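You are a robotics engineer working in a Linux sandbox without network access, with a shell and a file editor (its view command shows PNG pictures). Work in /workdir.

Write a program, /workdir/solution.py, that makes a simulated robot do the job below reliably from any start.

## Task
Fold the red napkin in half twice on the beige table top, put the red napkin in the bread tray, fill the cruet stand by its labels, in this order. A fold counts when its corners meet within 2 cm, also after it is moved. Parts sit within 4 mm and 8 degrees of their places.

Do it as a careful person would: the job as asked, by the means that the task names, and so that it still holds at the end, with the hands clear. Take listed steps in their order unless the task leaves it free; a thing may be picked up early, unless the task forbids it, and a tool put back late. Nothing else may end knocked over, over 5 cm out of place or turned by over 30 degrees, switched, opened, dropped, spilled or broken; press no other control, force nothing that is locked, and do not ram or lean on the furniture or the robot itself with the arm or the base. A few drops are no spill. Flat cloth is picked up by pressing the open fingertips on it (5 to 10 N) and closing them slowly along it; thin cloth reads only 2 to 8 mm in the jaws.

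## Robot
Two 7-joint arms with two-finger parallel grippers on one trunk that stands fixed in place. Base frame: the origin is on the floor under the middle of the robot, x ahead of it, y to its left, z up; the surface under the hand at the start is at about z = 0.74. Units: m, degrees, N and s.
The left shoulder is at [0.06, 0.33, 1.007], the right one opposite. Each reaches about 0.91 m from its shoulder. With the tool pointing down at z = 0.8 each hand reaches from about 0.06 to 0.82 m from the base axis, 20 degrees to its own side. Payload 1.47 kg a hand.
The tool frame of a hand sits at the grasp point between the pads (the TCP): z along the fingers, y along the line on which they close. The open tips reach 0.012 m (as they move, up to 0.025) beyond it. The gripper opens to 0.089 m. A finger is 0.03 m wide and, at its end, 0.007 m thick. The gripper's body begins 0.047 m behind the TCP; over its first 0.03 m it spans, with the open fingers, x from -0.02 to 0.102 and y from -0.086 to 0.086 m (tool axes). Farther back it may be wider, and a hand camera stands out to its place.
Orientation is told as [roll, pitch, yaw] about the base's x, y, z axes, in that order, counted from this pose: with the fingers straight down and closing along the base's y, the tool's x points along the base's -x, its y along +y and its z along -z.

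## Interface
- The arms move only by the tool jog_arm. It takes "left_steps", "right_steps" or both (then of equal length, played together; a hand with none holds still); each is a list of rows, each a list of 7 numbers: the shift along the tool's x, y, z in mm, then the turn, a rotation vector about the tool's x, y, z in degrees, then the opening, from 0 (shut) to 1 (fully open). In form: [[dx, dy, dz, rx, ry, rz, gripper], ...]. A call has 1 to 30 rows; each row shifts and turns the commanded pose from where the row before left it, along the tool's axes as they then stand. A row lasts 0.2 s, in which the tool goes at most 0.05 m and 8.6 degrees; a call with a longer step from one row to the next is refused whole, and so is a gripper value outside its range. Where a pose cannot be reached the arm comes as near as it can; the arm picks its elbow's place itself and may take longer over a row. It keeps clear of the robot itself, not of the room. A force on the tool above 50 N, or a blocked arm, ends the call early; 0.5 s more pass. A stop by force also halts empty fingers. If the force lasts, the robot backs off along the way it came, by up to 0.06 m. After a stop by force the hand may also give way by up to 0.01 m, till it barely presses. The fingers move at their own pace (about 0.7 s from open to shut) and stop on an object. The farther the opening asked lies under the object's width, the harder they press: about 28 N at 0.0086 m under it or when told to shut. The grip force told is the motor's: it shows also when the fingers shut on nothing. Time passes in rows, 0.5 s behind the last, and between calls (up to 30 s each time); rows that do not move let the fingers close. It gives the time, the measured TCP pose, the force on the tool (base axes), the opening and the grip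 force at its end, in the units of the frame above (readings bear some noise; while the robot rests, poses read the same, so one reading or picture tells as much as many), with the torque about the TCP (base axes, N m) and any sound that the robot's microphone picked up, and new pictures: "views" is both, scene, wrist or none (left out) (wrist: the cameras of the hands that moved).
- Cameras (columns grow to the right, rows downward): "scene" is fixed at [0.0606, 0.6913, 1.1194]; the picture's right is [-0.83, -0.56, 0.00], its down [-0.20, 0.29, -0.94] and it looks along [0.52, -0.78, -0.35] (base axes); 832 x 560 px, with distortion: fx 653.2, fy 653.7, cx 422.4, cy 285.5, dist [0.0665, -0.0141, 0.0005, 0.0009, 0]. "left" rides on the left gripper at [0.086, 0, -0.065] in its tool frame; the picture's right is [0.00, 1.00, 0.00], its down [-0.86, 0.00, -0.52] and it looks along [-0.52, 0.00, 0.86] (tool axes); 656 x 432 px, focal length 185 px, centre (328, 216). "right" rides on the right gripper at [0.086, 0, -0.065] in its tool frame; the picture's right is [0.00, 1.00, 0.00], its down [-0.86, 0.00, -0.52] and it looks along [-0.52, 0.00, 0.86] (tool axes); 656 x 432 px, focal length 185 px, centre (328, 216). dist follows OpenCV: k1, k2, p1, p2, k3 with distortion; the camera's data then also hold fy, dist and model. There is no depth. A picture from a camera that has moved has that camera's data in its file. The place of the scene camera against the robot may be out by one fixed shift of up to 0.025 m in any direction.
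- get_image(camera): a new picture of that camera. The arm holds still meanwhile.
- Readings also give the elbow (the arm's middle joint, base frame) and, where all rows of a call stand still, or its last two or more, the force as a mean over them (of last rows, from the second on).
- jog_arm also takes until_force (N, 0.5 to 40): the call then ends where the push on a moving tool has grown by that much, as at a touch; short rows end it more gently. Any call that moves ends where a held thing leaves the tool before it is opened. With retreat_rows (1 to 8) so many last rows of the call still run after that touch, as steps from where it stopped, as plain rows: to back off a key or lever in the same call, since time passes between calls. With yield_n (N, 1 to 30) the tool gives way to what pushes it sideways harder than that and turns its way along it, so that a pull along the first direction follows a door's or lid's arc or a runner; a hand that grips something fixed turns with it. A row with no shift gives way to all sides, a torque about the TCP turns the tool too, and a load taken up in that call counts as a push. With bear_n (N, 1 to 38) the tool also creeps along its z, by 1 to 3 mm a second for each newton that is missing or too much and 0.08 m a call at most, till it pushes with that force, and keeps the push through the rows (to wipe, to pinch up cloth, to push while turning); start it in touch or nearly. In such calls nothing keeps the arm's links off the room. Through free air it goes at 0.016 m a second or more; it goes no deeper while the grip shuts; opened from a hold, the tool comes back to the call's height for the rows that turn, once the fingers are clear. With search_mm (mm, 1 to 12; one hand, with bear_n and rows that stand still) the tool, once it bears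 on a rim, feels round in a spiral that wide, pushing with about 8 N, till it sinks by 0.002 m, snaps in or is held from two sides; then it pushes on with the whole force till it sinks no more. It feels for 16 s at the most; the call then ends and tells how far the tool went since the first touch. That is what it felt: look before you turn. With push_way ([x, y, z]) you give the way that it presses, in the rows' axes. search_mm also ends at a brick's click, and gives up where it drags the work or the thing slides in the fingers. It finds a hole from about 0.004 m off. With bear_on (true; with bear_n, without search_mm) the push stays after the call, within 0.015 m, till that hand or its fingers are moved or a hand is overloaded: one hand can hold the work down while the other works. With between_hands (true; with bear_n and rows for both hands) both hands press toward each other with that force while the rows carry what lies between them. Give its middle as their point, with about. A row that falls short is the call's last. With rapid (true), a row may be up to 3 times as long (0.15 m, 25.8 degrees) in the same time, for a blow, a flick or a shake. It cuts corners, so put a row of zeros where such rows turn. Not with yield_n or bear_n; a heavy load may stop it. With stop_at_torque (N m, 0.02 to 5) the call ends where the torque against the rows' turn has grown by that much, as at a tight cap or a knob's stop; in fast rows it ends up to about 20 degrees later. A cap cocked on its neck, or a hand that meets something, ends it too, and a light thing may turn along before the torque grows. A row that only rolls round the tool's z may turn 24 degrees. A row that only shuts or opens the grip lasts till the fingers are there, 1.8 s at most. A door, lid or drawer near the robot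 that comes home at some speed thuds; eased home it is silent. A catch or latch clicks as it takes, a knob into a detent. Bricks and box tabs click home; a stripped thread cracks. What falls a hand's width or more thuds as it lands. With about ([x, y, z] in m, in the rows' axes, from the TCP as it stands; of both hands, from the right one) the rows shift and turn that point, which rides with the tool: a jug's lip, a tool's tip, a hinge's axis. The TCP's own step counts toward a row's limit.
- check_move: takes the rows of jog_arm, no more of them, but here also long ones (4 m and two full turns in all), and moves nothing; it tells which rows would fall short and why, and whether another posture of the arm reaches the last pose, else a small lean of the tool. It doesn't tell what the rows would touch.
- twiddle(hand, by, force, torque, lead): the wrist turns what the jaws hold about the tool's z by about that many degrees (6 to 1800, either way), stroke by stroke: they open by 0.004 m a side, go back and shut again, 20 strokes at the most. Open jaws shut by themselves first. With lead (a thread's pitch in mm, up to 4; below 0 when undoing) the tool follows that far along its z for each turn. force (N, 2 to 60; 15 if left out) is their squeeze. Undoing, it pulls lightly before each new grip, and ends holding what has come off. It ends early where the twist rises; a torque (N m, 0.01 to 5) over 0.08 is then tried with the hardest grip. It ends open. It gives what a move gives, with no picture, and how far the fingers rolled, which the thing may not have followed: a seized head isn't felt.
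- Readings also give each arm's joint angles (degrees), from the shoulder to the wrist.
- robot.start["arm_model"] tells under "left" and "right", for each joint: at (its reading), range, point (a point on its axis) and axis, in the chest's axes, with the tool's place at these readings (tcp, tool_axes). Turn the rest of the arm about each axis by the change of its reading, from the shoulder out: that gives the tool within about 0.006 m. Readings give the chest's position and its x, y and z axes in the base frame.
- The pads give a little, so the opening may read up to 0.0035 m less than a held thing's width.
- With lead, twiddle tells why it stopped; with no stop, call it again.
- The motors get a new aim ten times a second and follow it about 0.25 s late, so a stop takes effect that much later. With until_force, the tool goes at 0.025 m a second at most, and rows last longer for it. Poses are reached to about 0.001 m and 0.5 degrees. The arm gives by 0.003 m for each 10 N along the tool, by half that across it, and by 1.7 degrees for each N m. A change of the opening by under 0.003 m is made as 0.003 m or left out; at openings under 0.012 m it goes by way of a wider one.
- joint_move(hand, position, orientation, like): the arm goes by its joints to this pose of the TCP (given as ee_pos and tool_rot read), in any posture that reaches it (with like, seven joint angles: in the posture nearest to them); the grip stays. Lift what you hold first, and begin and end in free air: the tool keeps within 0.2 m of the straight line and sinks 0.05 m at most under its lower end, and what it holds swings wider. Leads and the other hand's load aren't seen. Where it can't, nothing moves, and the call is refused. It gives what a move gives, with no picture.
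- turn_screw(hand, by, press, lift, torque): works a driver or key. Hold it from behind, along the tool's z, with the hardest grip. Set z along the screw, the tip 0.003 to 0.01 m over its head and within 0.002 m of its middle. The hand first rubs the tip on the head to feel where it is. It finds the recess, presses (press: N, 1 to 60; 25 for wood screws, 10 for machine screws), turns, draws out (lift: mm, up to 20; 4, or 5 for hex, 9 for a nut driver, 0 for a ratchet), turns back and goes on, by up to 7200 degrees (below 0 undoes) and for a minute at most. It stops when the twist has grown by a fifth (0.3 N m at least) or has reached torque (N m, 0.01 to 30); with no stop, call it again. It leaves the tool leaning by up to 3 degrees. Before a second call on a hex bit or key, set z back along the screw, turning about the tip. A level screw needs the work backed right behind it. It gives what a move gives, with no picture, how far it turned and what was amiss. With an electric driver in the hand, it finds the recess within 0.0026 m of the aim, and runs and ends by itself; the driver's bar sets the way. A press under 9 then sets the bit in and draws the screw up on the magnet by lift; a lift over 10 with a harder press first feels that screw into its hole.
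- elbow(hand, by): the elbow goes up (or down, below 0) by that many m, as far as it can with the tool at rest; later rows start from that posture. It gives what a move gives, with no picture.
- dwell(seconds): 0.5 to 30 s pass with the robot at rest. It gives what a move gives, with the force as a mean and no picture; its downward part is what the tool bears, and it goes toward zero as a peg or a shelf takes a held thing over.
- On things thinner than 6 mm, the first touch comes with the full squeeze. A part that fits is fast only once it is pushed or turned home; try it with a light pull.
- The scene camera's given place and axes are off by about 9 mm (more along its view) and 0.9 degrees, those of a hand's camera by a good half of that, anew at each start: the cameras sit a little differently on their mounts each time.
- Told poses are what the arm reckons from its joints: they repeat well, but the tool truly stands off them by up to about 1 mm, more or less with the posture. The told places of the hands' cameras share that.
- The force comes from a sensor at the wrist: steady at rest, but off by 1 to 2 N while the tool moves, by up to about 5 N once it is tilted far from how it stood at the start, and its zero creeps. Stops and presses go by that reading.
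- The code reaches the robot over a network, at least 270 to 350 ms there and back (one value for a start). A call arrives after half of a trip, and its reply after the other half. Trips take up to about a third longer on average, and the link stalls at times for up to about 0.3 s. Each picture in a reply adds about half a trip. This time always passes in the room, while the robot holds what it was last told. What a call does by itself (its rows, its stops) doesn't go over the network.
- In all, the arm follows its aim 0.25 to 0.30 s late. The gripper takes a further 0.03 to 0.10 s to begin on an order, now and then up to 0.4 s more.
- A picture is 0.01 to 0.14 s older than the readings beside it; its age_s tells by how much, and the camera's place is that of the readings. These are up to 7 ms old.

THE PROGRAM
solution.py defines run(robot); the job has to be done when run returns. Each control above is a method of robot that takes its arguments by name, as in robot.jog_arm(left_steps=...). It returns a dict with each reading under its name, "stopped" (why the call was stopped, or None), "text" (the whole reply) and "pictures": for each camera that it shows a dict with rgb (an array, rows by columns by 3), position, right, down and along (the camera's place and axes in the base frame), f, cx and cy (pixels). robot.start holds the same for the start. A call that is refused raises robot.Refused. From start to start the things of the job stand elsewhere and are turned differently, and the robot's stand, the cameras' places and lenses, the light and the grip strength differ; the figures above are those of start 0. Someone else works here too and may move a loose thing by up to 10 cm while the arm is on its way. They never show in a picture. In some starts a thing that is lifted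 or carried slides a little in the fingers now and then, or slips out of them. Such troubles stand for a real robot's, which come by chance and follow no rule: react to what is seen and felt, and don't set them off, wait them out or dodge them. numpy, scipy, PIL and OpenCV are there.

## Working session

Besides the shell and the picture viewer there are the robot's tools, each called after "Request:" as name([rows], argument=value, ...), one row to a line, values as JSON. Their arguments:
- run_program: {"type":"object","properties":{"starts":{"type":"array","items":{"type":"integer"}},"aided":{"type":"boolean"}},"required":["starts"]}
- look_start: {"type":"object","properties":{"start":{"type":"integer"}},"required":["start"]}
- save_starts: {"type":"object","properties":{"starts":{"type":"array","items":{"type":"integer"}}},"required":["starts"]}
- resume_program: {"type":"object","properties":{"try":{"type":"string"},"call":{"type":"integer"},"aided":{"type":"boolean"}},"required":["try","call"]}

Start 0 reads:
time: 0.0
left_ee_pos: [0.4369, 0.1529, 1.0165]
left_tool_rot: [0.1, -0.1, 0.0]
left_wrist_force: [0.0, 0.0, 0.0]
left_moment: [0.0, 0.0, 0.0]
left_grip_width: 0.0887
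left_grip_force: 0.0
left_joint angles: [39.8, -12.1, -13.2, 121.2, -3.1, 70.6, -152.2]
left_elbow: [0.0589, 0.3469, 1.3043]
right_ee_pos: [0.4034, -0.2275, 1.0318]
right_tool_rot: [0.0, -0.1, 0.0]
right_wrist_force: [0.0, 0.0, 0.0]
right_moment: [0.0, 0.0, 0.0]
right_grip_width: 0.0887
right_grip_force: 0.0
right_joint angles: [77.3, -37.9, -46.3, 127.7, -26.7, 81.5, -137.9]
right_elbow: [0.064, -0.486, 1.261]
chest position: [-0.0, 0.0001, 1.007]
chest axes: [[1.0, 0.0004, 0.0], [-0.0004, 1.0, 0.0], [0.0, 0.0, 1.0]]
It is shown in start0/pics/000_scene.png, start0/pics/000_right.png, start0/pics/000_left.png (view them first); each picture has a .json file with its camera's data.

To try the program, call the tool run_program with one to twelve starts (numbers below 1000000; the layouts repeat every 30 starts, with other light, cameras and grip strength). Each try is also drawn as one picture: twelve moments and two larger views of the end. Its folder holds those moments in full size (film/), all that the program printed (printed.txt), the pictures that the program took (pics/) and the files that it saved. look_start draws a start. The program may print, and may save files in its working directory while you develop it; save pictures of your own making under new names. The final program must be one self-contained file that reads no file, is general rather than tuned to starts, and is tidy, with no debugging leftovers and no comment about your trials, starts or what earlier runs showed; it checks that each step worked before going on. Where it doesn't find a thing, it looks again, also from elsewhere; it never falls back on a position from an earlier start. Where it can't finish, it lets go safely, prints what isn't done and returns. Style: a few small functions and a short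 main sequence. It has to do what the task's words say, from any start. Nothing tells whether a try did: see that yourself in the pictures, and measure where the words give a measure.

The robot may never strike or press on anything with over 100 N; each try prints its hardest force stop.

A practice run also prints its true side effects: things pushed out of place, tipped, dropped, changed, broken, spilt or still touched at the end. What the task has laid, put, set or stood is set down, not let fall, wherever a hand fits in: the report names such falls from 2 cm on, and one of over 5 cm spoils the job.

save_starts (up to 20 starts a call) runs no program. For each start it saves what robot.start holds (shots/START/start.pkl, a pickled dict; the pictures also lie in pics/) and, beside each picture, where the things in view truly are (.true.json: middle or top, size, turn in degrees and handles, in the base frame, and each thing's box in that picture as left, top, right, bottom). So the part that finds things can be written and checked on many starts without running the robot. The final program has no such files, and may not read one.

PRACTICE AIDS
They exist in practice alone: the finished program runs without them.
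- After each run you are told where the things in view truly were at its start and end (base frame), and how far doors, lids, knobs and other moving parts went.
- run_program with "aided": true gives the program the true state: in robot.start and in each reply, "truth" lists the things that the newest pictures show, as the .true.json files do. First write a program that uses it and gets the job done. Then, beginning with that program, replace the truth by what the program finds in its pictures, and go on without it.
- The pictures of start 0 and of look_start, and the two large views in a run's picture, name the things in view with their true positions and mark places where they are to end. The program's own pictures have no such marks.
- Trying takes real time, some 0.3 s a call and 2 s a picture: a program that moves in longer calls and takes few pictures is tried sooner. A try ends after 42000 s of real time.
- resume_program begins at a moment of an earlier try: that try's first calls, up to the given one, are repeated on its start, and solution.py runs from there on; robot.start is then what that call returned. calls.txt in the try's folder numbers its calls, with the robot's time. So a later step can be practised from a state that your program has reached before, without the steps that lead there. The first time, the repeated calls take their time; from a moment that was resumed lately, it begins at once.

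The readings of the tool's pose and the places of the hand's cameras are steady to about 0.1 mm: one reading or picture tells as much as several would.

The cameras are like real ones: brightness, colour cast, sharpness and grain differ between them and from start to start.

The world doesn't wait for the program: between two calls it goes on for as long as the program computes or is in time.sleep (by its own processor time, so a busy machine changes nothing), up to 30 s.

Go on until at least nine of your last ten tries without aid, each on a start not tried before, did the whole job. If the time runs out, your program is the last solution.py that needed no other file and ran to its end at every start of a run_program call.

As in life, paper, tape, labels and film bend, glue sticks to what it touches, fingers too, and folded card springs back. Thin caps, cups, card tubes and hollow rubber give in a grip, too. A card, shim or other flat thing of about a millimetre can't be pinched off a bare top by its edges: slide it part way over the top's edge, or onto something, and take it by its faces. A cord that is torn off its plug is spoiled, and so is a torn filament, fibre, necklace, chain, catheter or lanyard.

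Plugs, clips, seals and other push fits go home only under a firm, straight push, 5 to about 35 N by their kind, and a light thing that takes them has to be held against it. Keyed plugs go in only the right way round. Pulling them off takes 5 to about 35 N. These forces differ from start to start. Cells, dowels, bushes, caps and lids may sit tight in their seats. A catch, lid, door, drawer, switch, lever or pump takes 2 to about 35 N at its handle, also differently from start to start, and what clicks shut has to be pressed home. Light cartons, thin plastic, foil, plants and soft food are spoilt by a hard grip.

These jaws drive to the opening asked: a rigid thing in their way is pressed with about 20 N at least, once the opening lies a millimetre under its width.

```bash
cd /workdir; ls -laR . | head -50; cat start0/pics/*.json; nproc; free -g; python3 -c "import cv2, scipy, numpy; print(cv2.__version__, scipy.__version__, numpy.__version__)"
```

```text
.:
total 16
drwxr-xr-x  4 agent agent 4096 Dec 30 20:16 .
drwxr-xr-x 22 root  root  4096 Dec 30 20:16 ..
drwxr-xr-x  2 agent agent 4096 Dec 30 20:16 pics
drwxr-xr-x  3 agent agent 4096 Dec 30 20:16 start0

./pics:
total 8
drwxr-xr-x 2 agent agent 4096 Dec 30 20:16 .
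drwxr-xr-x 4 agent agent 4096 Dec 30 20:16 ..

./start0:
total 12
drwxr-xr-x 3 agent agent 4096 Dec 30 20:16 .
drwxr-xr-x 4 agent agent 4096 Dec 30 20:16 ..
drwxr-xr-x 2 agent agent 4096 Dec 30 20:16 pics

./start0/pics:
total 1324
drwxr-xr-x 2 agent agent   4096 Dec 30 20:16 .
drwxr-xr-x 3 agent agent   4096 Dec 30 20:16 ..
-rw-r--r-- 1 agent agent    193 Jan  1  1970 000_left.json
-rw-r--r-- 1 agent agent 375279 Jan  1  1970 000_left.png
-rw-r--r-- 1 agent agent    192 Jan  1  1970 000_right.json
-rw-r--r-- 1 agent agent 387023 Jan  1  1970 000_right.png
-rw-r--r-- 1 agent agent    274 Jan  1  1970 000_scene.json
-rw-r--r-- 1 agent agent 566680 Jan  1  1970 000_scene.png
{"position": [0.3512, 0.153, 1.0806], "right": [0.0007, 1.0, 0.0027], "down": [0.8556, -0.0021, 0.5177], "along": [0.5177, 0.002, -0.8556], "f": 184.6, "cx": 328.0, "cy": 216.0, "age_s": 0.095}{"position": [0.3165, -0.2274, 1.0972], "right": [0.0006, 1.0, 0.0], "down": [0.8561, -0.0005, 0.517], "along": [0.517, -0.0003, -0.8561], "f": 184.6, "cx": 328.0, "cy": 216.0, "age_s": 0.108}{"position": [0.0606, 0.6913, 1.1194], "right": [-0.8288, -0.5595, 0.0], "down": [-0.1958, 0.29, -0.9368], "along": [0.5242, -0.7764, -0.3499], "f": 653.2, "cx": 422.4, "cy": 285.5, "fy": 653.7, "dist": [0.0665, -0.0141, 0.0005, 0.0009, 0], "model": "radial", "age_s": 0.09}2
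               total        used        free      shared  buff/cache   available
Mem:               3           0           3           0           0           3
Swap:              0           0           0
4.12.0 1.16.1 2.3.5
```

View /workdir/start0/pics/000_scene.png

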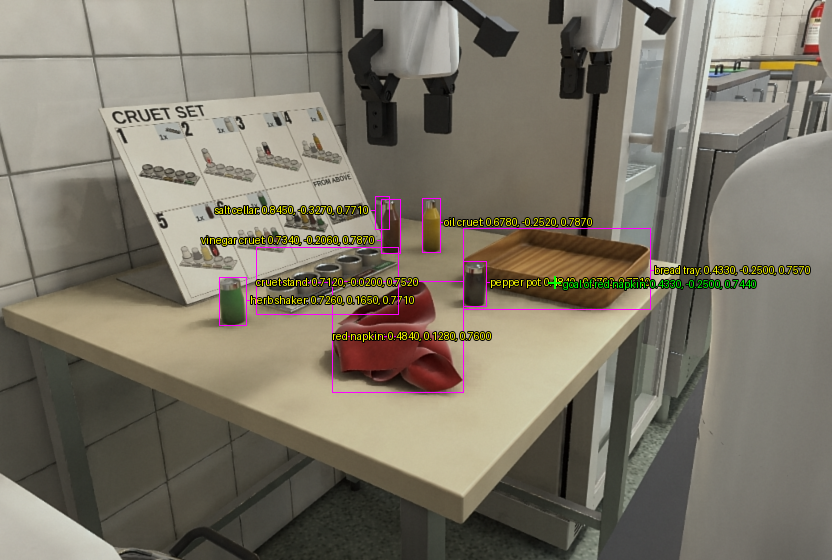

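View /workdir/start0/pics/000_right.png

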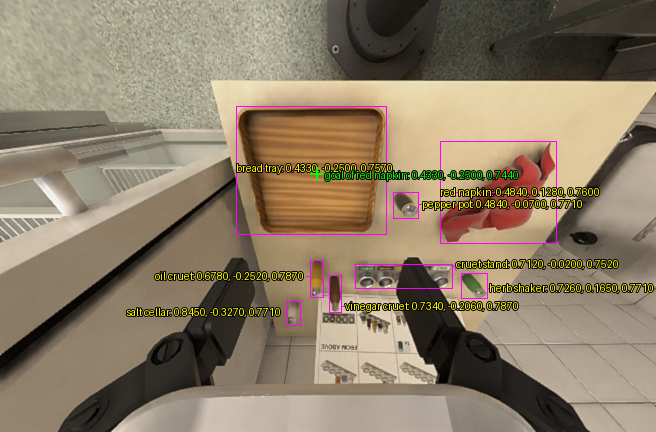

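View /workdir/start0/pics/000_left.png

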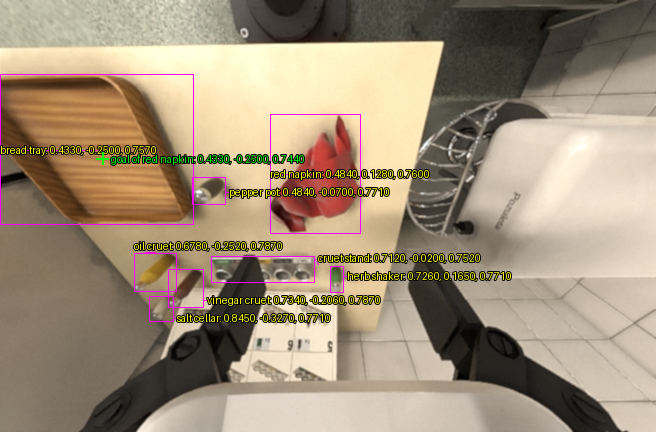

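Request:
save_starts(starts=[0,1,2,3,4,5,6,7,8,9,10,11,12,13,14,15,16,17,18,19])

```text
shots/0: start.pkl, pics/000_scene.true.json, pics/000_right.true.json, pics/000_left.true.json
shots/1: start.pkl, pics/000_scene.true.json, pics/000_right.true.json, pics/000_left.true.json
shots/2: start.pkl, pics/000_scene.true.json, pics/000_right.true.json, pics/000_left.true.json
shots/3: start.pkl, pics/000_scene.true.json, pics/000_right.true.json, pics/000_left.true.json
shots/4: start.pkl, pics/000_scene.true.json, pics/000_right.true.json, pics/000_left.true.json
shots/5: start.pkl, pics/000_scene.true.json, pics/000_right.true.json, pics/000_left.true.json
shots/6: start.pkl, pics/000_scene.true.json, pics/000_right.true.json, pics/000_left.true.json
shots/7: start.pkl, pics/000_scene.true.json, pics/000_right.true.json, pics/000_left.true.json
shots/8: start.pkl, pics/000_scene.true.json, pics/000_right.true.json, pics/000_left.true.json
shots/9: start.pkl, pics/000_scene.true.json, pics/000_right.true.json, pics/000_left.true.json
shots/10: start.pkl, pics/000_scene.true.json, pics/000_right.true.json, pics/000_left.true.json
shots/11: start.pkl, pics/000_scene.true.json, pics/000_right.true.json, pics/000_left.true.json
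shots/12: start.pkl, pics/000_scene.true.json, pics/000_right.true.json, pics/000_left.true.json
shots/13: start.pkl, pics/000_scene.true.json, pics/000_right.true.json, pics/000_left.true.json
shots/14: start.pkl, pics/000_scene.true.json, pics/000_right.true.json, pics/000_left.true.json
shots/15: start.pkl, pics/000_scene.true.json, pics/000_right.true.json, pics/000_left.true.json
shots/16: start.pkl, pics/000_scene.true.json, pics/000_right.true.json, pics/000_left.true.json
shots/17: start.pkl, pics/000_scene.true.json, pics/000_right.true.json, pics/000_left.true.json
shots/18: start.pkl, pics/000_scene.true.json, pics/000_right.true.json, pics/000_left.true.json
shots/19: start.pkl, pics/000_scene.true.json, pics/000_right.true.json, pics/000_left.true.json
```

Request:
save_starts(starts=[20,21,22,23,24,25,26,27,28,29,30,31,32,60])

```text
shots/20: start.pkl, pics/000_scene.true.json, pics/000_right.true.json, pics/000_left.true.json
shots/21: start.pkl, pics/000_scene.true.json, pics/000_right.true.json, pics/000_left.true.json
shots/22: start.pkl, pics/000_scene.true.json, pics/000_right.true.json, pics/000_left.true.json
shots/23: start.pkl, pics/000_scene.true.json, pics/000_right.true.json, pics/000_left.true.json
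shots/24: start.pkl, pics/000_scene.true.json, pics/000_right.true.json, pics/000_left.true.json
shots/25: start.pkl, pics/000_scene.true.json, pics/000_right.true.json, pics/000_left.true.json
shots/26: start.pkl, pics/000_scene.true.json, pics/000_right.true.json, pics/000_left.true.json
shots/27: start.pkl, pics/000_scene.true.json, pics/000_right.true.json, pics/000_left.true.json
shots/28: start.pkl, pics/000_scene.true.json, pics/000_right.true.json, pics/000_left.true.json
shots/29: start.pkl, pics/000_scene.true.json, pics/000_right.true.json, pics/000_left.true.json
shots/30: start.pkl, pics/000_scene.true.json, pics/000_right.true.json, pics/000_left.true.json
shots/31: start.pkl, pics/000_scene.true.json, pics/000_right.true.json, pics/000_left.true.json
shots/32: start.pkl, pics/000_scene.true.json, pics/000_right.true.json, pics/000_left.true.json
shots/60: start.pkl, pics/000_scene.true.json, pics/000_right.true.json, pics/000_left.true.json
```

```bash
cd /workdir; ls shots/0 shots/0/pics; cat shots/0/pics/000_scene.true.json; echo; python3 -c "
import pickle
d=pickle.load(open('shots/0/start.pkl','rb'))
for k,v in d.items():
    if k=='pictures':
        for c,p in v.items(): print(c,{a:(b if a!='rgb' else b.shape) for a,b in p.items()})
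    else: print(k,repr(v))
"; pip list 2>/dev/null; which gcc g++ cc clang
```

```text
shots/0:
pics
start.pkl

shots/0/pics:
000_left.json
000_left.png
000_left.true.json
000_right.json
000_right.png
000_right.true.json
000_scene.json
000_scene.png
000_scene.true.json
{"time_s": 0.0, "things": [{"name": "red napkin", "centre": [0.484, 0.128, 0.76], "corners": [[0.366, 0.164, 0.757], [0.544, 0.028, 0.756], [0.602, 0.083, 0.741], [0.49, 0.208, 0.752]], "top_z": 0.807, "own_corners": [[0.366, 0.164, 0.757], [0.454, 0.118, 0.741], [0.6, 0.097, 0.741], [0.422, 0.185, 0.765]], "lies_open": 0.2, "box": [332, 281, 463, 392]}, {"name": "beige table top", "top": [0.66, -0.05, 0.74], "size": [0.7, 0.74], "yaw": -90.0}, {"name": "set basket", "top": [0.433, -0.25, 0.744], "size": [0.227, 0.227], "yaw": -89.0}, {"name": "salt cellar", "centre": [0.845, -0.327, 0.771], "size": [0.032, 0.032, 0.062], "yaw": -75.0, "tilt": 0, "foot_top_z": [0.74, 0.802], "box": [375, 196, 389, 229]}, {"name": "pepper pot", "centre": [0.484, -0.07, 0.771], "size": [0.032, 0.032, 0.062], "yaw": -162.0, "tilt": 0, "foot_top_z": [0.74, 0.802], "box": [463, 261, 486, 306]}, {"name": "oil cruet", "centre": [0.678, -0.252, 0.787], "size": [0.032, 0.032, 0.095], "yaw": 99.0, "tilt": 0, "foot_top_z": [0.74, 0.835], "box": [422, 198, 440, 252]}, {"name": "vinegar cruet", "centre": [0.734, -0.206, 0.787], "size": [0.032, 0.032, 0.095], "yaw": 173.0, "tilt": 0, "foot_top_z": [0.74, 0.835], "box": [381, 199, 400, 253]}, {"name": "herb shaker", "centre": [0.726, 0.165, 0.771], "size": [0.032, 0.032, 0.062], "yaw": -127.0, "tilt": 0, "foot_top_z": [0.74, 0.802], "box": [219, 277, 246, 325]}, {"name": "bread tray", "centre": [0.433, -0.25, 0.757], "size": [0.235, 0.235, 0.035], "yaw": -89.0, "tilt": 0, "foot_top_z":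 [0.74, 0.775], "box": [463, 228, 650, 309]}, {"name": "cruet stand", "centre": [0.712, -0.02, 0.752], "size": [0.255, 0.07, 0.025], "yaw": -90.0, "tilt": 0, "foot_top_z": [0.74, 0.765], "box": [256, 247, 398, 314]}]}
stopped None
text 'time: 0.0\nleft_ee_pos: [0.4369, 0.1529, 1.0165]\nleft_tool_rot: [0.1, -0.1, 0.0]\nleft_wrist_force: [0.0, 0.0, 0.0]\nleft_moment: [0.0, 0.0, 0.0]\nleft_grip_width: 0.0887\nleft_grip_force: 0.0\nleft_joint angles: [39.8, -12.1, -13.2, 121.2, -3.1, 70.6, -152.2]\nleft_elbow: [0.0589, 0.3469, 1.3043]\nright_ee_pos: [0.4034, -0.2275, 1.0318]\nright_tool_rot: [0.0, -0.1, 0.0]\nright_wrist_force: [0.0, 0.0, 0.0]\nright_moment: [0.0, 0.0, 0.0]\nright_grip_width: 0.0887\nright_grip_force: 0.0\nright_joint angles: [77.3, -37.9, -46.3, 127.7, -26.7, 81.5, -137.9]\nright_elbow: [0.064, -0.486, 1.261]\nchest position: [-0.0, 0.0001, 1.007]\nchest axes: [[1.0, 0.0004, 0.0], [-0.0004, 1.0, 0.0], [0.0, 0.0, 1.0]]'
time 0.0
left_ee_pos [0.4369, 0.1529, 1.0165]
left_tool_rot [0.1, -0.1, 0.0]
left_wrist_force [0.0, 0.0, 0.0]
left_moment [0.0, 0.0, 0.0]
left_grip_width 0.0887
left_grip_force 0.0
left_joint angles [39.8, -12.1, -13.2, 121.2, -3.1, 70.6, -152.2]
left_elbow [0.0589, 0.3469, 1.3043]
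right_ee_pos [0.4034, -0.2275, 1.0318]
right_tool_rot [0.0, -0.1, 0.0]
right_wrist_force [0.0, 0.0, 0.0]
right_moment [0.0, 0.0, 0.0]
right_grip_width 0.0887
right_grip_force 0.0
right_joint angles [77.3, -37.9, -46.3, 127.7, -26.7, 81.5, -137.9]
right_elbow [0.064, -0.486, 1.261]
chest position [-0.0, 0.0001, 1.007]
chest axes [[1.0, 0.0004, 0.0], [-0.0004, 1.0, 0.0], [0.0, 0.0, 1.0]]
scene {'position': array([0.0606, 0.6913, 1.1194]), 'right': array([-0.8288, -0.5595,  0.    ]), 'down': array([-0.1958,  0.29  , -0.9368]), 'along': array([ 0.5242, -0.7764, -0.3499]), 'f': 653.2, 'cx': 422.4, 'cy': 285.5, 'fy': 653.7, 'dist': array([ 0.0665, -0.0141,  0.0005,  0.0009,  0.    ]), 'model': 'radial', 'age_s': 0.09, 'rgb': (560, 832, 3)}
right {'position': array([ 0.3165, -0.2274,  1.0972]), 'right': array([6.e-04, 1.e+00, 0.e+00]), 'down': array([ 8.561e-01, -5.000e-04,  5.170e-01]), 'along': array([ 5.170e-01, -3.000e-04, -8.561e-01]), 'f': 184.6, 'cx': 328.0, 'cy': 216.0, 'age_s': 0.108, 'rgb': (432, 656, 3)}
left {'position': array([0.3512, 0.153 , 1.0806]), 'right': array([7.0e-04, 1.0e+00, 2.7e-03]), 'down': array([ 0.8556, -0.0021,  0.5177]), 'along': array([ 0.5177,  0.002 , -0.8556]), 'f': 184.6, 'cx': 328.0, 'cy': 216.0, 'age_s': 0.095, 'rgb': (432, 656, 3)}
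arm_model {'left': {'at': [39.76, -12.09, -13.24, 121.22, -3.08, 70.55, -152.22], 'range': [[-175.0, 175.0], [-116.0, 118.0], [-175.0, 175.0], [-3.0, 181.0], [-175.0, 175.0], [-95.0, 178.0], [-175.0, 175.0]], 'point': [[0.06, 0.33, 0.0], [0.06, 0.33, 0.0], [0.0128, 0.3692, 0.2865], [0.0589, 0.3465, 0.2972], [0.3694, 0.1875, 0.2563], [0.3694, 0.1875, 0.2563], [0.4367, 0.1522, 0.1594]], 'axis': [[0.0, 0.0, -1.0], [0.6395, 0.7688, 0.0], [0.161, -0.1339, -0.9778], [0.4504, 0.8915, -0.048], [-0.8345, 0.4394, 0.3324], [0.4668, 0.8844, 0.0027], [-0.0017, -0.0022, 1.0]], 'slides': [False, False, False, False, False, False, False], 'tcp': [0.437, 0.1526, 0.0096], 'tool_axes': [[-1.0, 0.0008, -0.0017], [0.0008, 1.0, 0.0022], [0.0017, 0.0022, -1.0]]}, 'right': {'at': [77.33, -37.87, -46.3, 127.7, -26.72, 81.53, -137.94], 'range': [[-175.0, 175.0], [-116.0, 118.0], [-175.0, 175.0], [-3.0, 181.0], [-175.0, 175.0], [-95.0, 178.0], [-175.0, 175.0]], 'point': [[0.06, -0.33, 0.0], [0.06, -0.33, 0.0], [0.0205, -0.5055, 0.2313], [0.0639, -0.4859, 0.2536], [0.3465, -0.2782, 0.2717], [0.3465, -0.2782, 0.2717], [0.403, -0.2274, 0.1747]], 'axis': [[0.0, 0.0, 1.0], [-0.9756, 0.2194, 0.0], [-0.1347, -0.599, 0.7894], [-0.5489, 0.7083, 0.4438], [0.7351, 0.6618, -0.147], [-0.6692, 0.7431, -0.001], [0.0009, -0.0005, -1.0]], 'slides': [False, False, False, False, False, False, False], 'tcp': [0.4032, -0.2275, 0.0249], 'tool_axes': [[-1.0, 0.0009, -0.0009], [0.0009, 1.0, -0.0005], [0.0009, -0.0005, -1.0]]}}which: no gcc in (/usr/local/sbin:/usr/local/bin:/usr/sbin:/usr/bin:/sbin:/bin)
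which: no g++ in (/usr/local/sbin:/usr/local/bin:/usr/sbin:/usr/bin:/sbin:/bin)
which: no cc in (/usr/local/sbin:/usr/local/bin:/usr/sbin:/usr/bin:/sbin:/bin)
which: no clang in (/usr/local/sbin:/usr/local/bin:/usr/sbin:/usr/bin:/sbin:/bin)
```

```bash
cd /workdir; mkdir -p w; cat > w/sheet.py <<'E'
import cv2,sys,numpy as np
def sheet(paths,out,cols,scale=1.0,crop=None,labels=None):
    ims=[]
    for i,p in enumerate(paths):
        im=cv2.imread(p) if isinstance(p,str) else p
        if crop: im=im[crop[1]:crop[3],crop[0]:crop[2]]
        im=cv2.resize(im,None,fx=scale,fy=scale,interpolation=cv2.INTER_AREA if scale<1 else cv2.INTER_CUBIC)
        im=im.copy()
        if labels: cv2.putText(im,str(labels[i]),(4,16),0,0.55,(255,255,0),2)
        ims.append(im)
    h=max(i.shape[0] for i in ims); w=max(i.shape[1] for i in ims)
    rows=(len(ims)+cols-1)//cols
    S=np.zeros((rows*h,cols*w,3),np.uint8)
    for k,im in enumerate(ims):
        S[k//cols*h:k//cols*h+im.shape[0],k%cols*w:k%cols*w+im.shape[1]]=im
    cv2.imwrite(out,S)
E
python3 -c "
import sys; sys.path.insert(0,'w')
from sheet import sheet
for a in (0,15):
  r=range(a,a+15)
  sheet([f'shots/{i}/pics/000_scene.png' for i in r],f'w/sc{a}.jpg',4,0.6,labels=list(r))
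"
```

```text
(no output)
```

View /workdir/w/sc0.jpg

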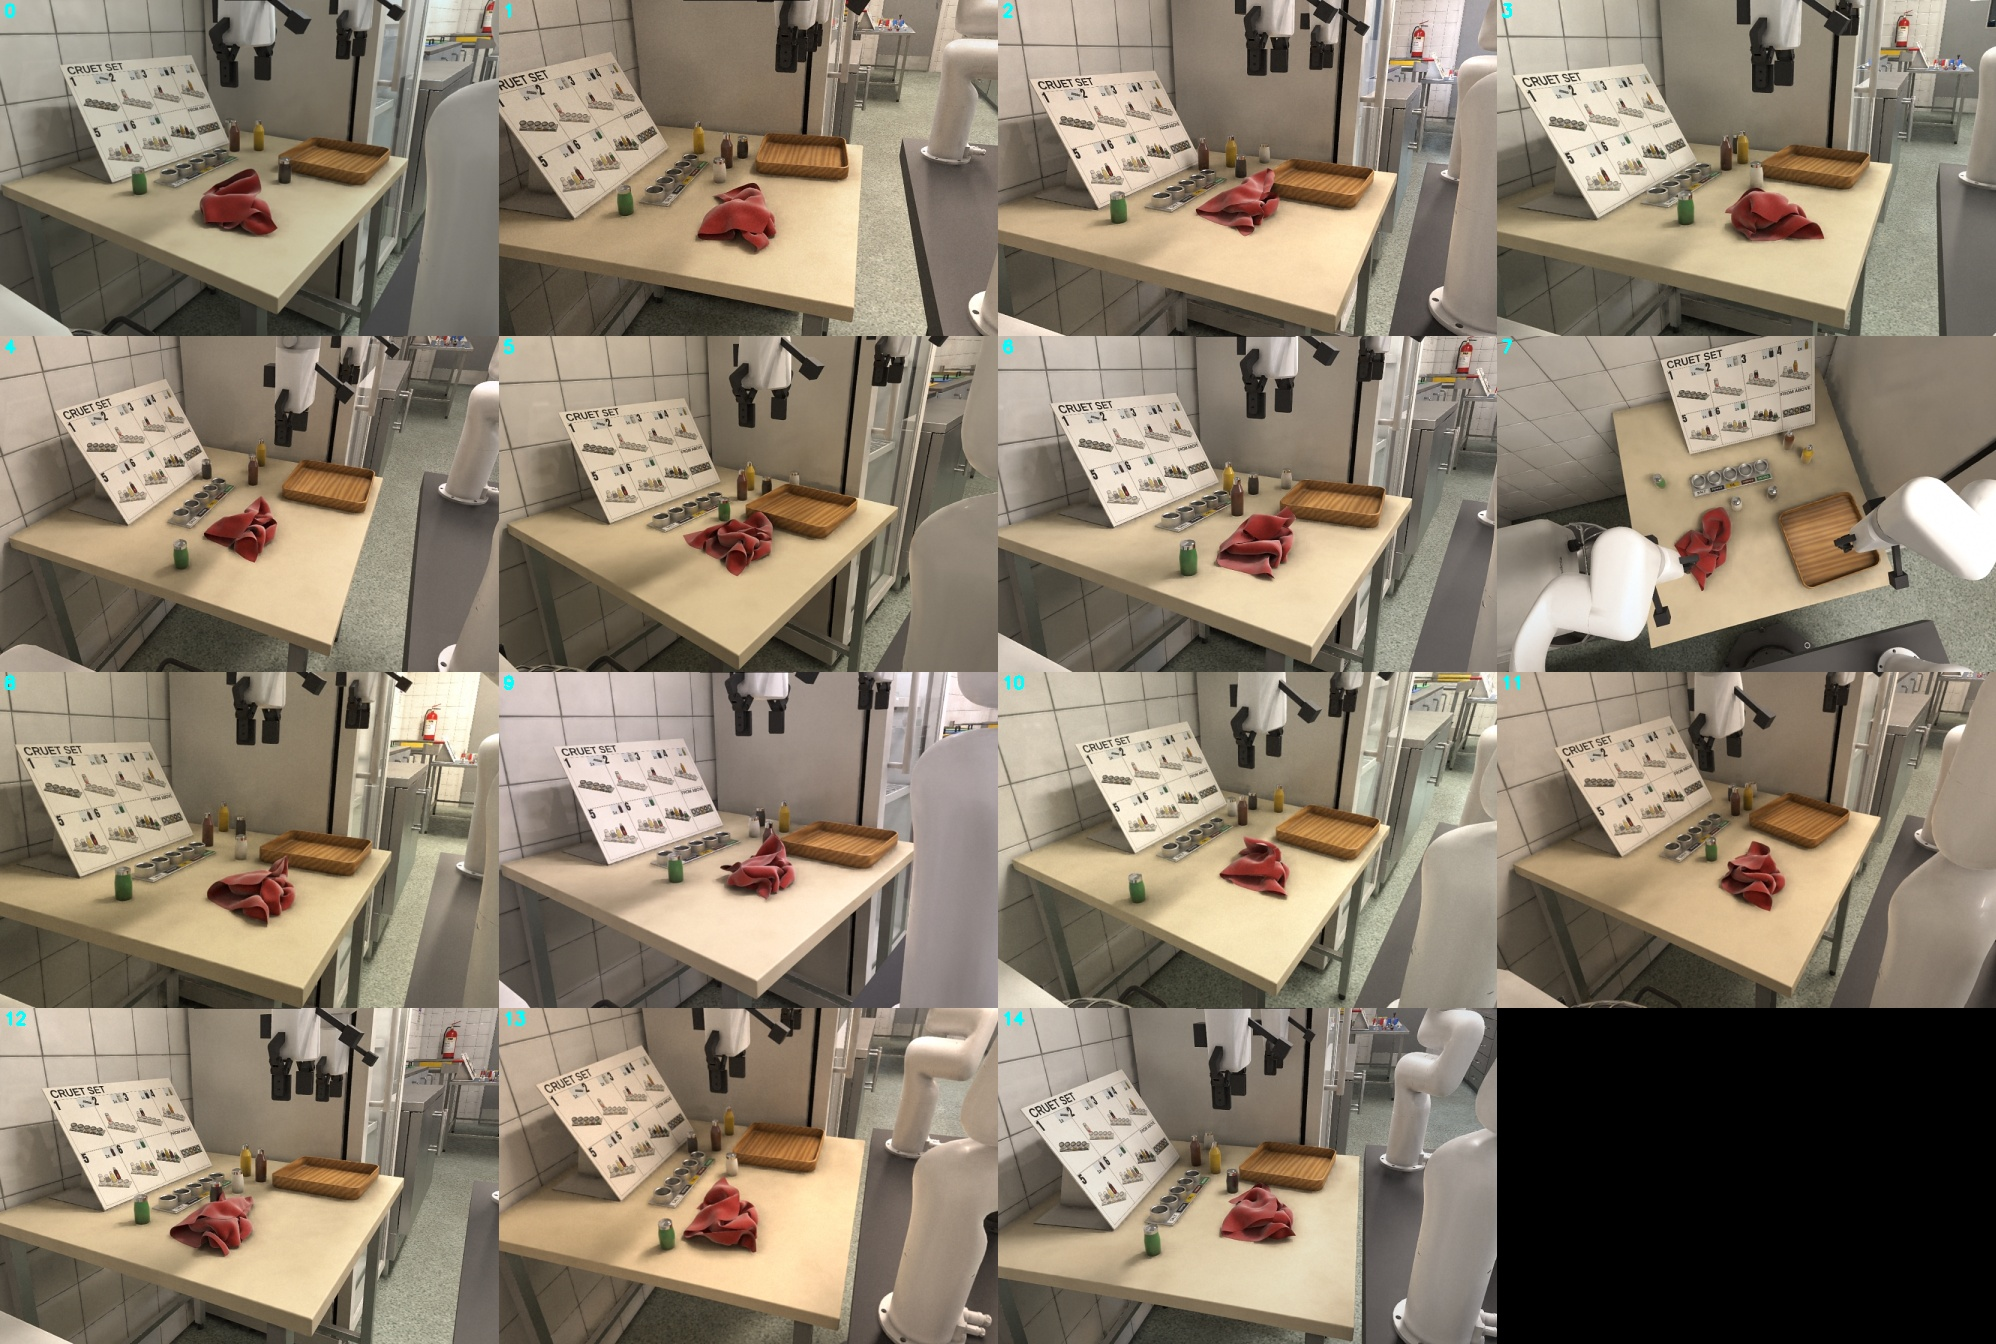

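View /workdir/w/sc15.jpg

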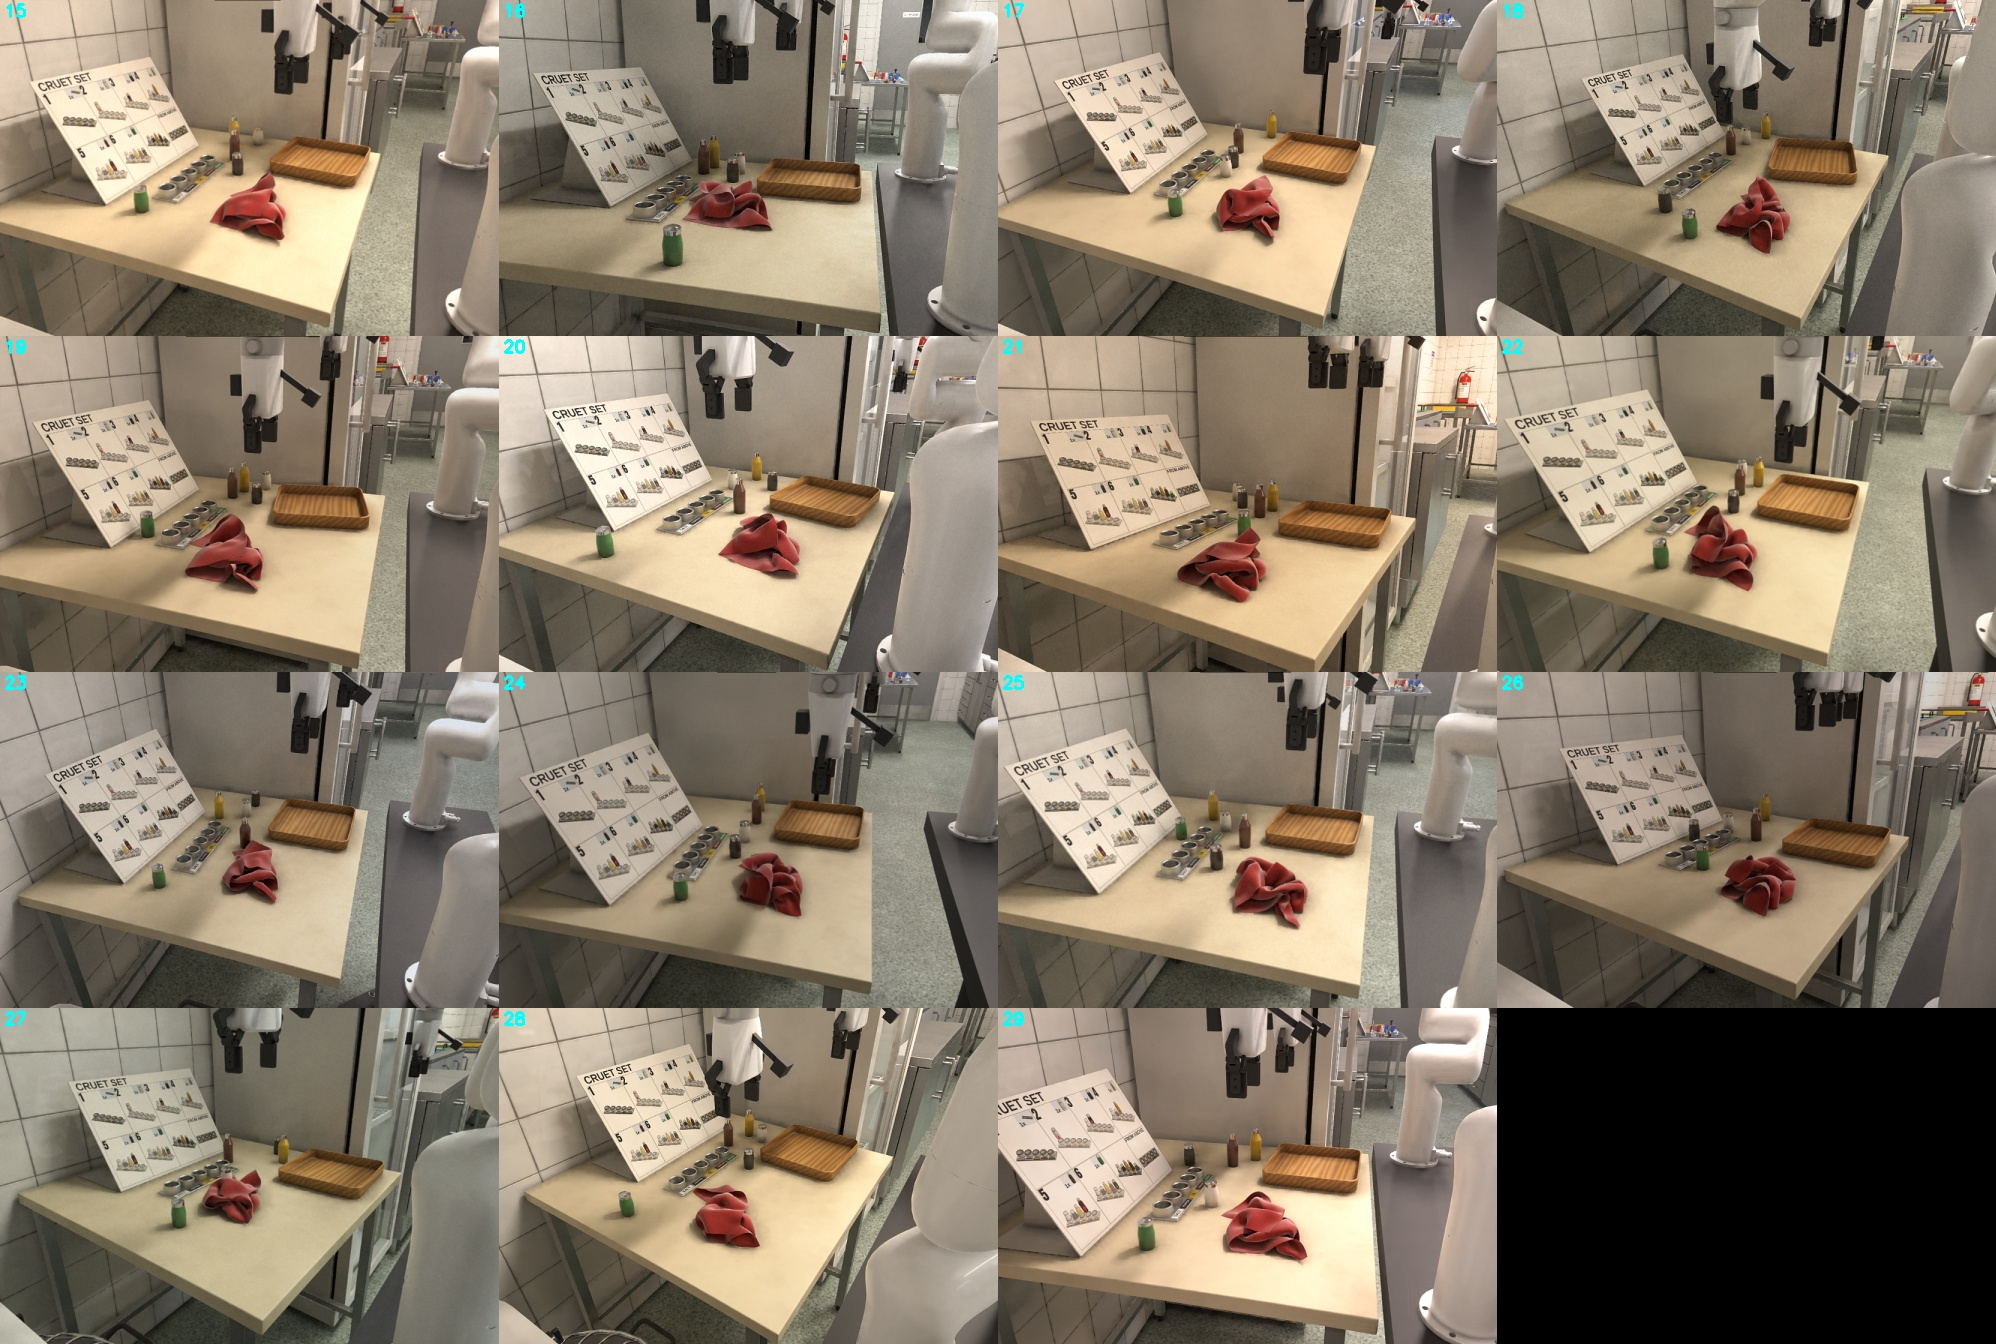

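```bash
cd /workdir; python3 -c "
import json,pickle,numpy as np
for s in list(range(33))+[60]:
    T={}
    for c in ['scene','left','right']:
        for t in json.load(open(f'shots/{s}/pics/000_{c}.true.json'))['things']: T[t['name']]=t
    d=pickle.load(open(f'shots/{s}/start.pkl','rb'))
    o=f'{s}: '
    for n,t in T.items():
        p=t.get('centre',t.get('top'))
        if n=='set basket': continue
        o+=f\"{n[:9]}({p[0]:.2f},{p[1]:.2f}\"
        if n in('beige table top','bread tray','cruet stand'): o+=f\",{t['yaw']:.0f}\"
        if n in('beige table top',): o+=f\",z{p[2]},{t['size']}\"
        if n in('bread tray','cruet stand'): o+=f\",{t['size'][0]}\"
        if n=='red napkin': o+=f\",o{t['lies_open']}\"
        o+=') '
    print(o)
"
```

```text
0: red napki(0.48,0.13,o0.2) beige tab(0.66,-0.05,-90,z0.74,[0.7, 0.74]) salt cell(0.84,-0.33) pepper po(0.48,-0.07) oil cruet(0.68,-0.25) vinegar c(0.73,-0.21) herb shak(0.73,0.17) bread tra(0.43,-0.25,-89,0.235) cruet sta(0.71,-0.02,-90,0.255) 
1: red napki(0.51,0.17,o0.22) beige tab(0.66,0.00,-90,z0.74,[0.7, 0.74]) salt cell(0.61,0.00) pepper po(0.60,-0.17) oil cruet(0.73,-0.16) vinegar c(0.62,-0.09) herb shak(0.75,0.20) bread tra(0.44,-0.19,-84,0.235) 
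2: red napki(0.49,0.12,o0.23) beige tab(0.61,0.05,-90,z0.74,[0.7, 0.74]) salt cell(0.61,-0.26) pepper po(0.61,-0.09) oil cruet(0.68,-0.17) vinegar c(0.73,-0.11) herb shak(0.70,0.28) bread tra(0.40,-0.09,-92,0.235) cruet sta(0.66,0.08,-90,0.255) 
3: red napki(0.47,0.09,o0.19) beige tab(0.66,-0.05,-90,z0.74,[0.7, 0.74]) salt cell(0.56,-0.09) pepper po(0.72,-0.35) oil cruet(0.67,-0.26) vinegar c(0.69,-0.19) herb shak(0.61,0.15) bread tra(0.46,-0.26,-94,0.235) cruet sta(0.71,-0.02,-90,0.255) 
4: red napki(0.54,0.12,o0.2) beige tab(0.66,0.00,-90,z0.74,[0.7, 0.74]) salt cell(0.68,-0.22) pepper po(0.79,-0.12) oil cruet(0.67,-0.28) vinegar c(0.64,-0.14) herb shak(0.62,0.28) bread tra(0.42,-0.20,-88,0.235) cruet sta(0.71,0.03,-90,0.255) 
5: red napki(0.54,0.04,o0.29) beige tab(0.71,-0.05,-90,z0.74,[0.7, 0.74]) salt cell(0.65,-0.36) pepper po(0.69,-0.26) oil cruet(0.76,-0.27) vinegar c(0.72,-0.19) herb shak(0.67,-0.04) bread tra(0.52,-0.20,-87,0.235) cruet sta(0.76,-0.02,-90,0.255) 
6: red napki(0.48,0.08,o0.23) beige tab(0.66,-0.05,-90,z0.74,[0.7, 0.74]) salt cell(0.62,-0.32) pepper po(0.68,-0.23) oil cruet(0.74,-0.19) vinegar c(0.63,-0.06) herb shak(0.55,0.23) bread tra(0.44,-0.23,-81,0.235) cruet sta(0.71,-0.02,-90,0.255) 
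7: red napki(0.52,0.10,o0.21) beige tab(0.66,-0.05,-90,z0.74,[0.7, 0.74]) salt cell(0.62,-0.02) pepper po(0.62,-0.13) oil cruet(0.71,-0.27) vinegar c(0.78,-0.22) herb shak(0.75,0.20) bread tra(0.45,-0.25,-85,0.235) cruet sta(0.71,-0.02,-90,0.255) 
8: red napki(0.45,0.07,o0.22) beige tab(0.66,-0.05,-90,z0.74,[0.7, 0.74]) salt cell(0.60,-0.14) pepper po(0.71,-0.35) oil cruet(0.78,-0.37) vinegar c(0.73,-0.20) herb shak(0.68,0.20) bread tra(0.44,-0.25,-90,0.235) cruet sta(0.71,-0.02,-90,0.255) 
9: red napki(0.48,0.07,o0.21) beige tab(0.66,0.00,-90,z0.74,[0.7, 0.74]) salt cell(0.68,-0.17) pepper po(0.74,-0.28) oil cruet(0.64,-0.26) vinegar c(0.54,-0.03) herb shak(0.62,0.19) bread tra(0.44,-0.20,-87,0.235) cruet sta(0.71,0.03,-90,0.255) 
10: red napki(0.48,0.07,o0.22) beige tab(0.66,0.00,-90,z0.74,[0.7, 0.74]) salt cell(0.74,-0.17) pepper po(0.71,-0.26) oil cruet(0.62,-0.28) vinegar c(0.67,-0.13) herb shak(0.64,0.32) bread tra(0.42,-0.20,-91,0.235) cruet sta(0.71,0.03,-90,0.255) 
11: red napki(0.42,0.07,o0.22) beige tab(0.61,-0.05,-90,z0.74,[0.7, 0.74]) salt cell(0.67,-0.36) pepper po(0.71,-0.29) oil cruet(0.63,-0.26) vinegar c(0.65,-0.20) herb shak(0.57,0.05) bread tra(0.44,-0.25,-100,0.235) cruet sta(0.66,-0.02,-90,0.255) 
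12: red napki(0.60,0.12,o0.22) beige tab(0.71,-0.05,-90,z0.74,[0.7, 0.74]) salt cell(0.68,-0.09) pepper po(0.68,0.02) oil cruet(0.74,-0.22) vinegar c(0.67,-0.20) herb shak(0.76,0.17) bread tra(0.51,-0.27,-91,0.235) cruet sta(0.76,-0.02,-90,0.255) 
13: red napki(0.45,0.17,o0.22) beige tab(0.56,0.00,-90,z0.74,[0.7, 0.74]) salt cell(0.51,-0.04) pepper po(0.66,-0.13) oil cruet(0.60,-0.28) vinegar c(0.60,-0.16) herb shak(0.53,0.28) bread tra(0.42,-0.21,-89,0.235) cruet sta(0.61,0.03,-90,0.255) 
14: red napki(0.39,0.08,o0.24) beige tab(0.56,0.00,-90,z0.74,[0.7, 0.74]) salt cell(0.66,-0.31) pepper po(0.50,-0.04) oil cruet(0.58,-0.14) vinegar c(0.65,-0.18) herb shak(0.57,0.25) bread tra(0.38,-0.21,-96,0.235) cruet sta(0.61,0.03,-90,0.255) drinks fr(0.33,-0.69) 
15: red napki(0.49,0.18,o0.22) beige tab(0.66,0.05,-90,z0.74,[0.7, 0.74]) salt cell(0.65,-0.24) pepper po(0.62,-0.00) oil cruet(0.72,-0.21) vinegar c(0.67,-0.09) herb shak(0.73,0.26) bread tra(0.43,-0.15,-93,0.235) cruet sta(0.71,0.08,-90,0.255) drinks fr(0.43,-0.64) 
16: red napki(0.47,0.06,o0.24) beige tab(0.56,0.00,-90,z0.74,[0.7, 0.74]) salt cell(0.53,-0.23) pepper po(0.52,-0.15) oil cruet(0.61,-0.27) vinegar c(0.62,-0.20) herb shak(0.49,0.30) bread tra(0.33,-0.18,-89,0.235) cruet sta(0.61,0.03,-90,0.255) 
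17: red napki(0.55,0.19,o0.19) beige tab(0.71,0.05,-90,z0.74,[0.7, 0.74]) salt cell(0.68,0.05) pepper po(0.68,-0.01) oil cruet(0.66,-0.26) vinegar c(0.71,-0.11) herb shak(0.70,0.26) drinks fr(0.48,-0.64) drink can(0.75,-0.46) 
18: red napki(0.41,0.10,o0.21) beige tab(0.61,-0.05,-90,z0.74,[0.7, 0.74]) salt cell(0.66,-0.29) pepper po(0.62,0.16) oil cruet(0.63,-0.37) vinegar c(0.66,-0.20) herb shak(0.51,0.21) bread tra(0.41,-0.24,-71,0.235) cruet sta(0.66,-0.02,-90,0.255) 
19: red napki(0.51,0.12,o0.23) beige tab(0.61,-0.05,-90,z0.74,[0.7, 0.74]) salt cell(0.58,-0.35) pepper po(0.57,-0.23) oil cruet(0.64,-0.31) vinegar c(0.65,-0.25) herb shak(0.74,0.07) cruet sta(0.66,-0.02,-90,0.255) bread tra(0.39,-0.22,-79,0.235) 
20: red napki(0.38,0.12,o0.22) beige tab(0.56,0.00,-90,z0.74,[0.7, 0.74]) salt cell(0.63,-0.18) pepper po(0.51,-0.22) oil cruet(0.60,-0.29) vinegar c(0.52,-0.02) herb shak(0.66,0.29) drinks fr(0.33,-0.69) drink can(0.60,-0.51) cruet sta(0.61,0.03,-90,0.255) 
21: red napki(0.52,0.18,o0.23) beige tab(0.66,0.00,-90,z0.74,[0.7, 0.74]) salt cell(0.80,-0.28) pepper po(0.74,-0.21) oil cruet(0.65,-0.23) vinegar c(0.65,-0.15) herb shak(0.60,-0.00) bread tra(0.43,-0.16,-85,0.235) 
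22: red napki(0.59,0.27,o0.23) beige tab(0.71,0.10,-90,z0.74,[0.7, 0.74]) salt cell(0.71,-0.15) pepper po(0.64,0.08) oil cruet(0.64,-0.10) vinegar c(0.67,-0.03) herb shak(0.68,0.36) drinks fr(0.48,-0.59) bread tra(0.47,-0.03,-90,0.235) drink can(0.75,-0.50) cruet sta(0.76,0.13,-90,0.255) 
23: red napki(0.49,0.11,o0.2) beige tab(0.61,0.00,-90,z0.74,[0.7, 0.74]) salt cell(0.61,-0.20) pepper po(0.61,-0.28) oil cruet(0.69,-0.16) vinegar c(0.55,-0.01) herb shak(0.69,0.22) bread tra(0.39,-0.18,-90,0.235) 
24: red napki(0.55,0.08,o0.21) beige tab(0.71,-0.05,-90,z0.74,[0.7, 0.74]) salt cell(0.67,-0.12) pepper po(0.67,-0.03) oil cruet(0.68,-0.34) vinegar c(0.67,-0.25) herb shak(0.73,0.17) bread tra(0.48,-0.26,-92,0.235) cruet sta(0.76,-0.02,-90,0.255) 
25: red napki(0.43,0.10,o0.22) beige tab(0.61,-0.05,-90,z0.74,[0.7, 0.74]) salt cell(0.63,-0.18) pepper po(0.58,0.03) oil cruet(0.70,-0.25) vinegar c(0.55,-0.10) herb shak(0.73,-0.10) bread tra(0.38,-0.23,-93,0.235) cruet sta(0.66,-0.02,-90,0.255) 
26: red napki(0.47,0.14,o0.2) beige tab(0.66,0.00,-90,z0.74,[0.7, 0.74]) salt cell(0.74,-0.13) pepper po(0.79,-0.03) oil cruet(0.71,-0.29) vinegar c(0.64,-0.12) herb shak(0.64,0.12) bread tra(0.42,-0.18,-85,0.235) 
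27: red napki(0.55,0.09,o0.18) salt cell(0.62,0.03) pepper po(0.67,-0.29) oil cruet(0.61,-0.23) vinegar c(0.75,-0.13) herb shak(0.58,0.24) drinks fr(0.43,-0.69) drink can(0.70,-0.51) 
28: red napki(0.48,0.12,o0.21) beige tab(0.61,-0.05,-90,z0.74,[0.7, 0.74]) salt cell(0.62,-0.27) pepper po(0.57,-0.11) oil cruet(0.68,-0.29) vinegar c(0.70,-0.19) herb shak(0.69,0.23) bread tra(0.45,-0.28,-90,0.235) cruet sta(0.66,-0.02,-90,0.255) 
29: red napki(0.39,0.15,o0.22) beige tab(0.56,0.00,-90,z0.74,[0.7, 0.74]) salt cell(0.53,0.07) pepper po(0.67,-0.16) oil cruet(0.50,-0.24) vinegar c(0.55,-0.18) herb shak(0.60,0.26) bread tra(0.33,-0.18,-93,0.235) cruet sta(0.61,0.03,-90,0.255) cruet set(0.79,0.11) 
30: red napki(0.48,0.13,o0.2) beige tab(0.66,-0.05,-90,z0.74,[0.7, 0.74]) salt cell(0.84,-0.33) pepper po(0.48,-0.07) oil cruet(0.68,-0.25) vinegar c(0.73,-0.21) herb shak(0.73,0.17) bread tra(0.43,-0.25,-89,0.235) cruet sta(0.71,-0.02,-90,0.255) 
31: red napki(0.51,0.17,o0.22) beige tab(0.66,0.00,-90,z0.74,[0.7, 0.74]) salt cell(0.61,0.00) pepper po(0.60,-0.17) oil cruet(0.73,-0.16) vinegar c(0.62,-0.09) herb shak(0.75,0.20) bread tra(0.44,-0.19,-84,0.235) cruet sta(0.71,0.03,-90,0.255) 
32: red napki(0.49,0.12,o0.23) beige tab(0.61,0.05,-90,z0.74,[0.7, 0.74]) salt cell(0.61,-0.26) pepper po(0.61,-0.09) oil cruet(0.68,-0.17) vinegar c(0.73,-0.11) herb shak(0.70,0.28) bread tra(0.40,-0.09,-92,0.235) cruet sta(0.66,0.08,-90,0.255) 
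60: red napki(0.48,0.13,o0.2) beige tab(0.66,-0.05,-90,z0.74,[0.7, 0.74]) salt cell(0.84,-0.33) pepper po(0.48,-0.07) oil cruet(0.68,-0.25) vinegar c(0.73,-0.21) herb shak(0.73,0.17) bread tra(0.43,-0.25,-89,0.235) cruet sta(0.71,-0.02,-90,0.255) 
```

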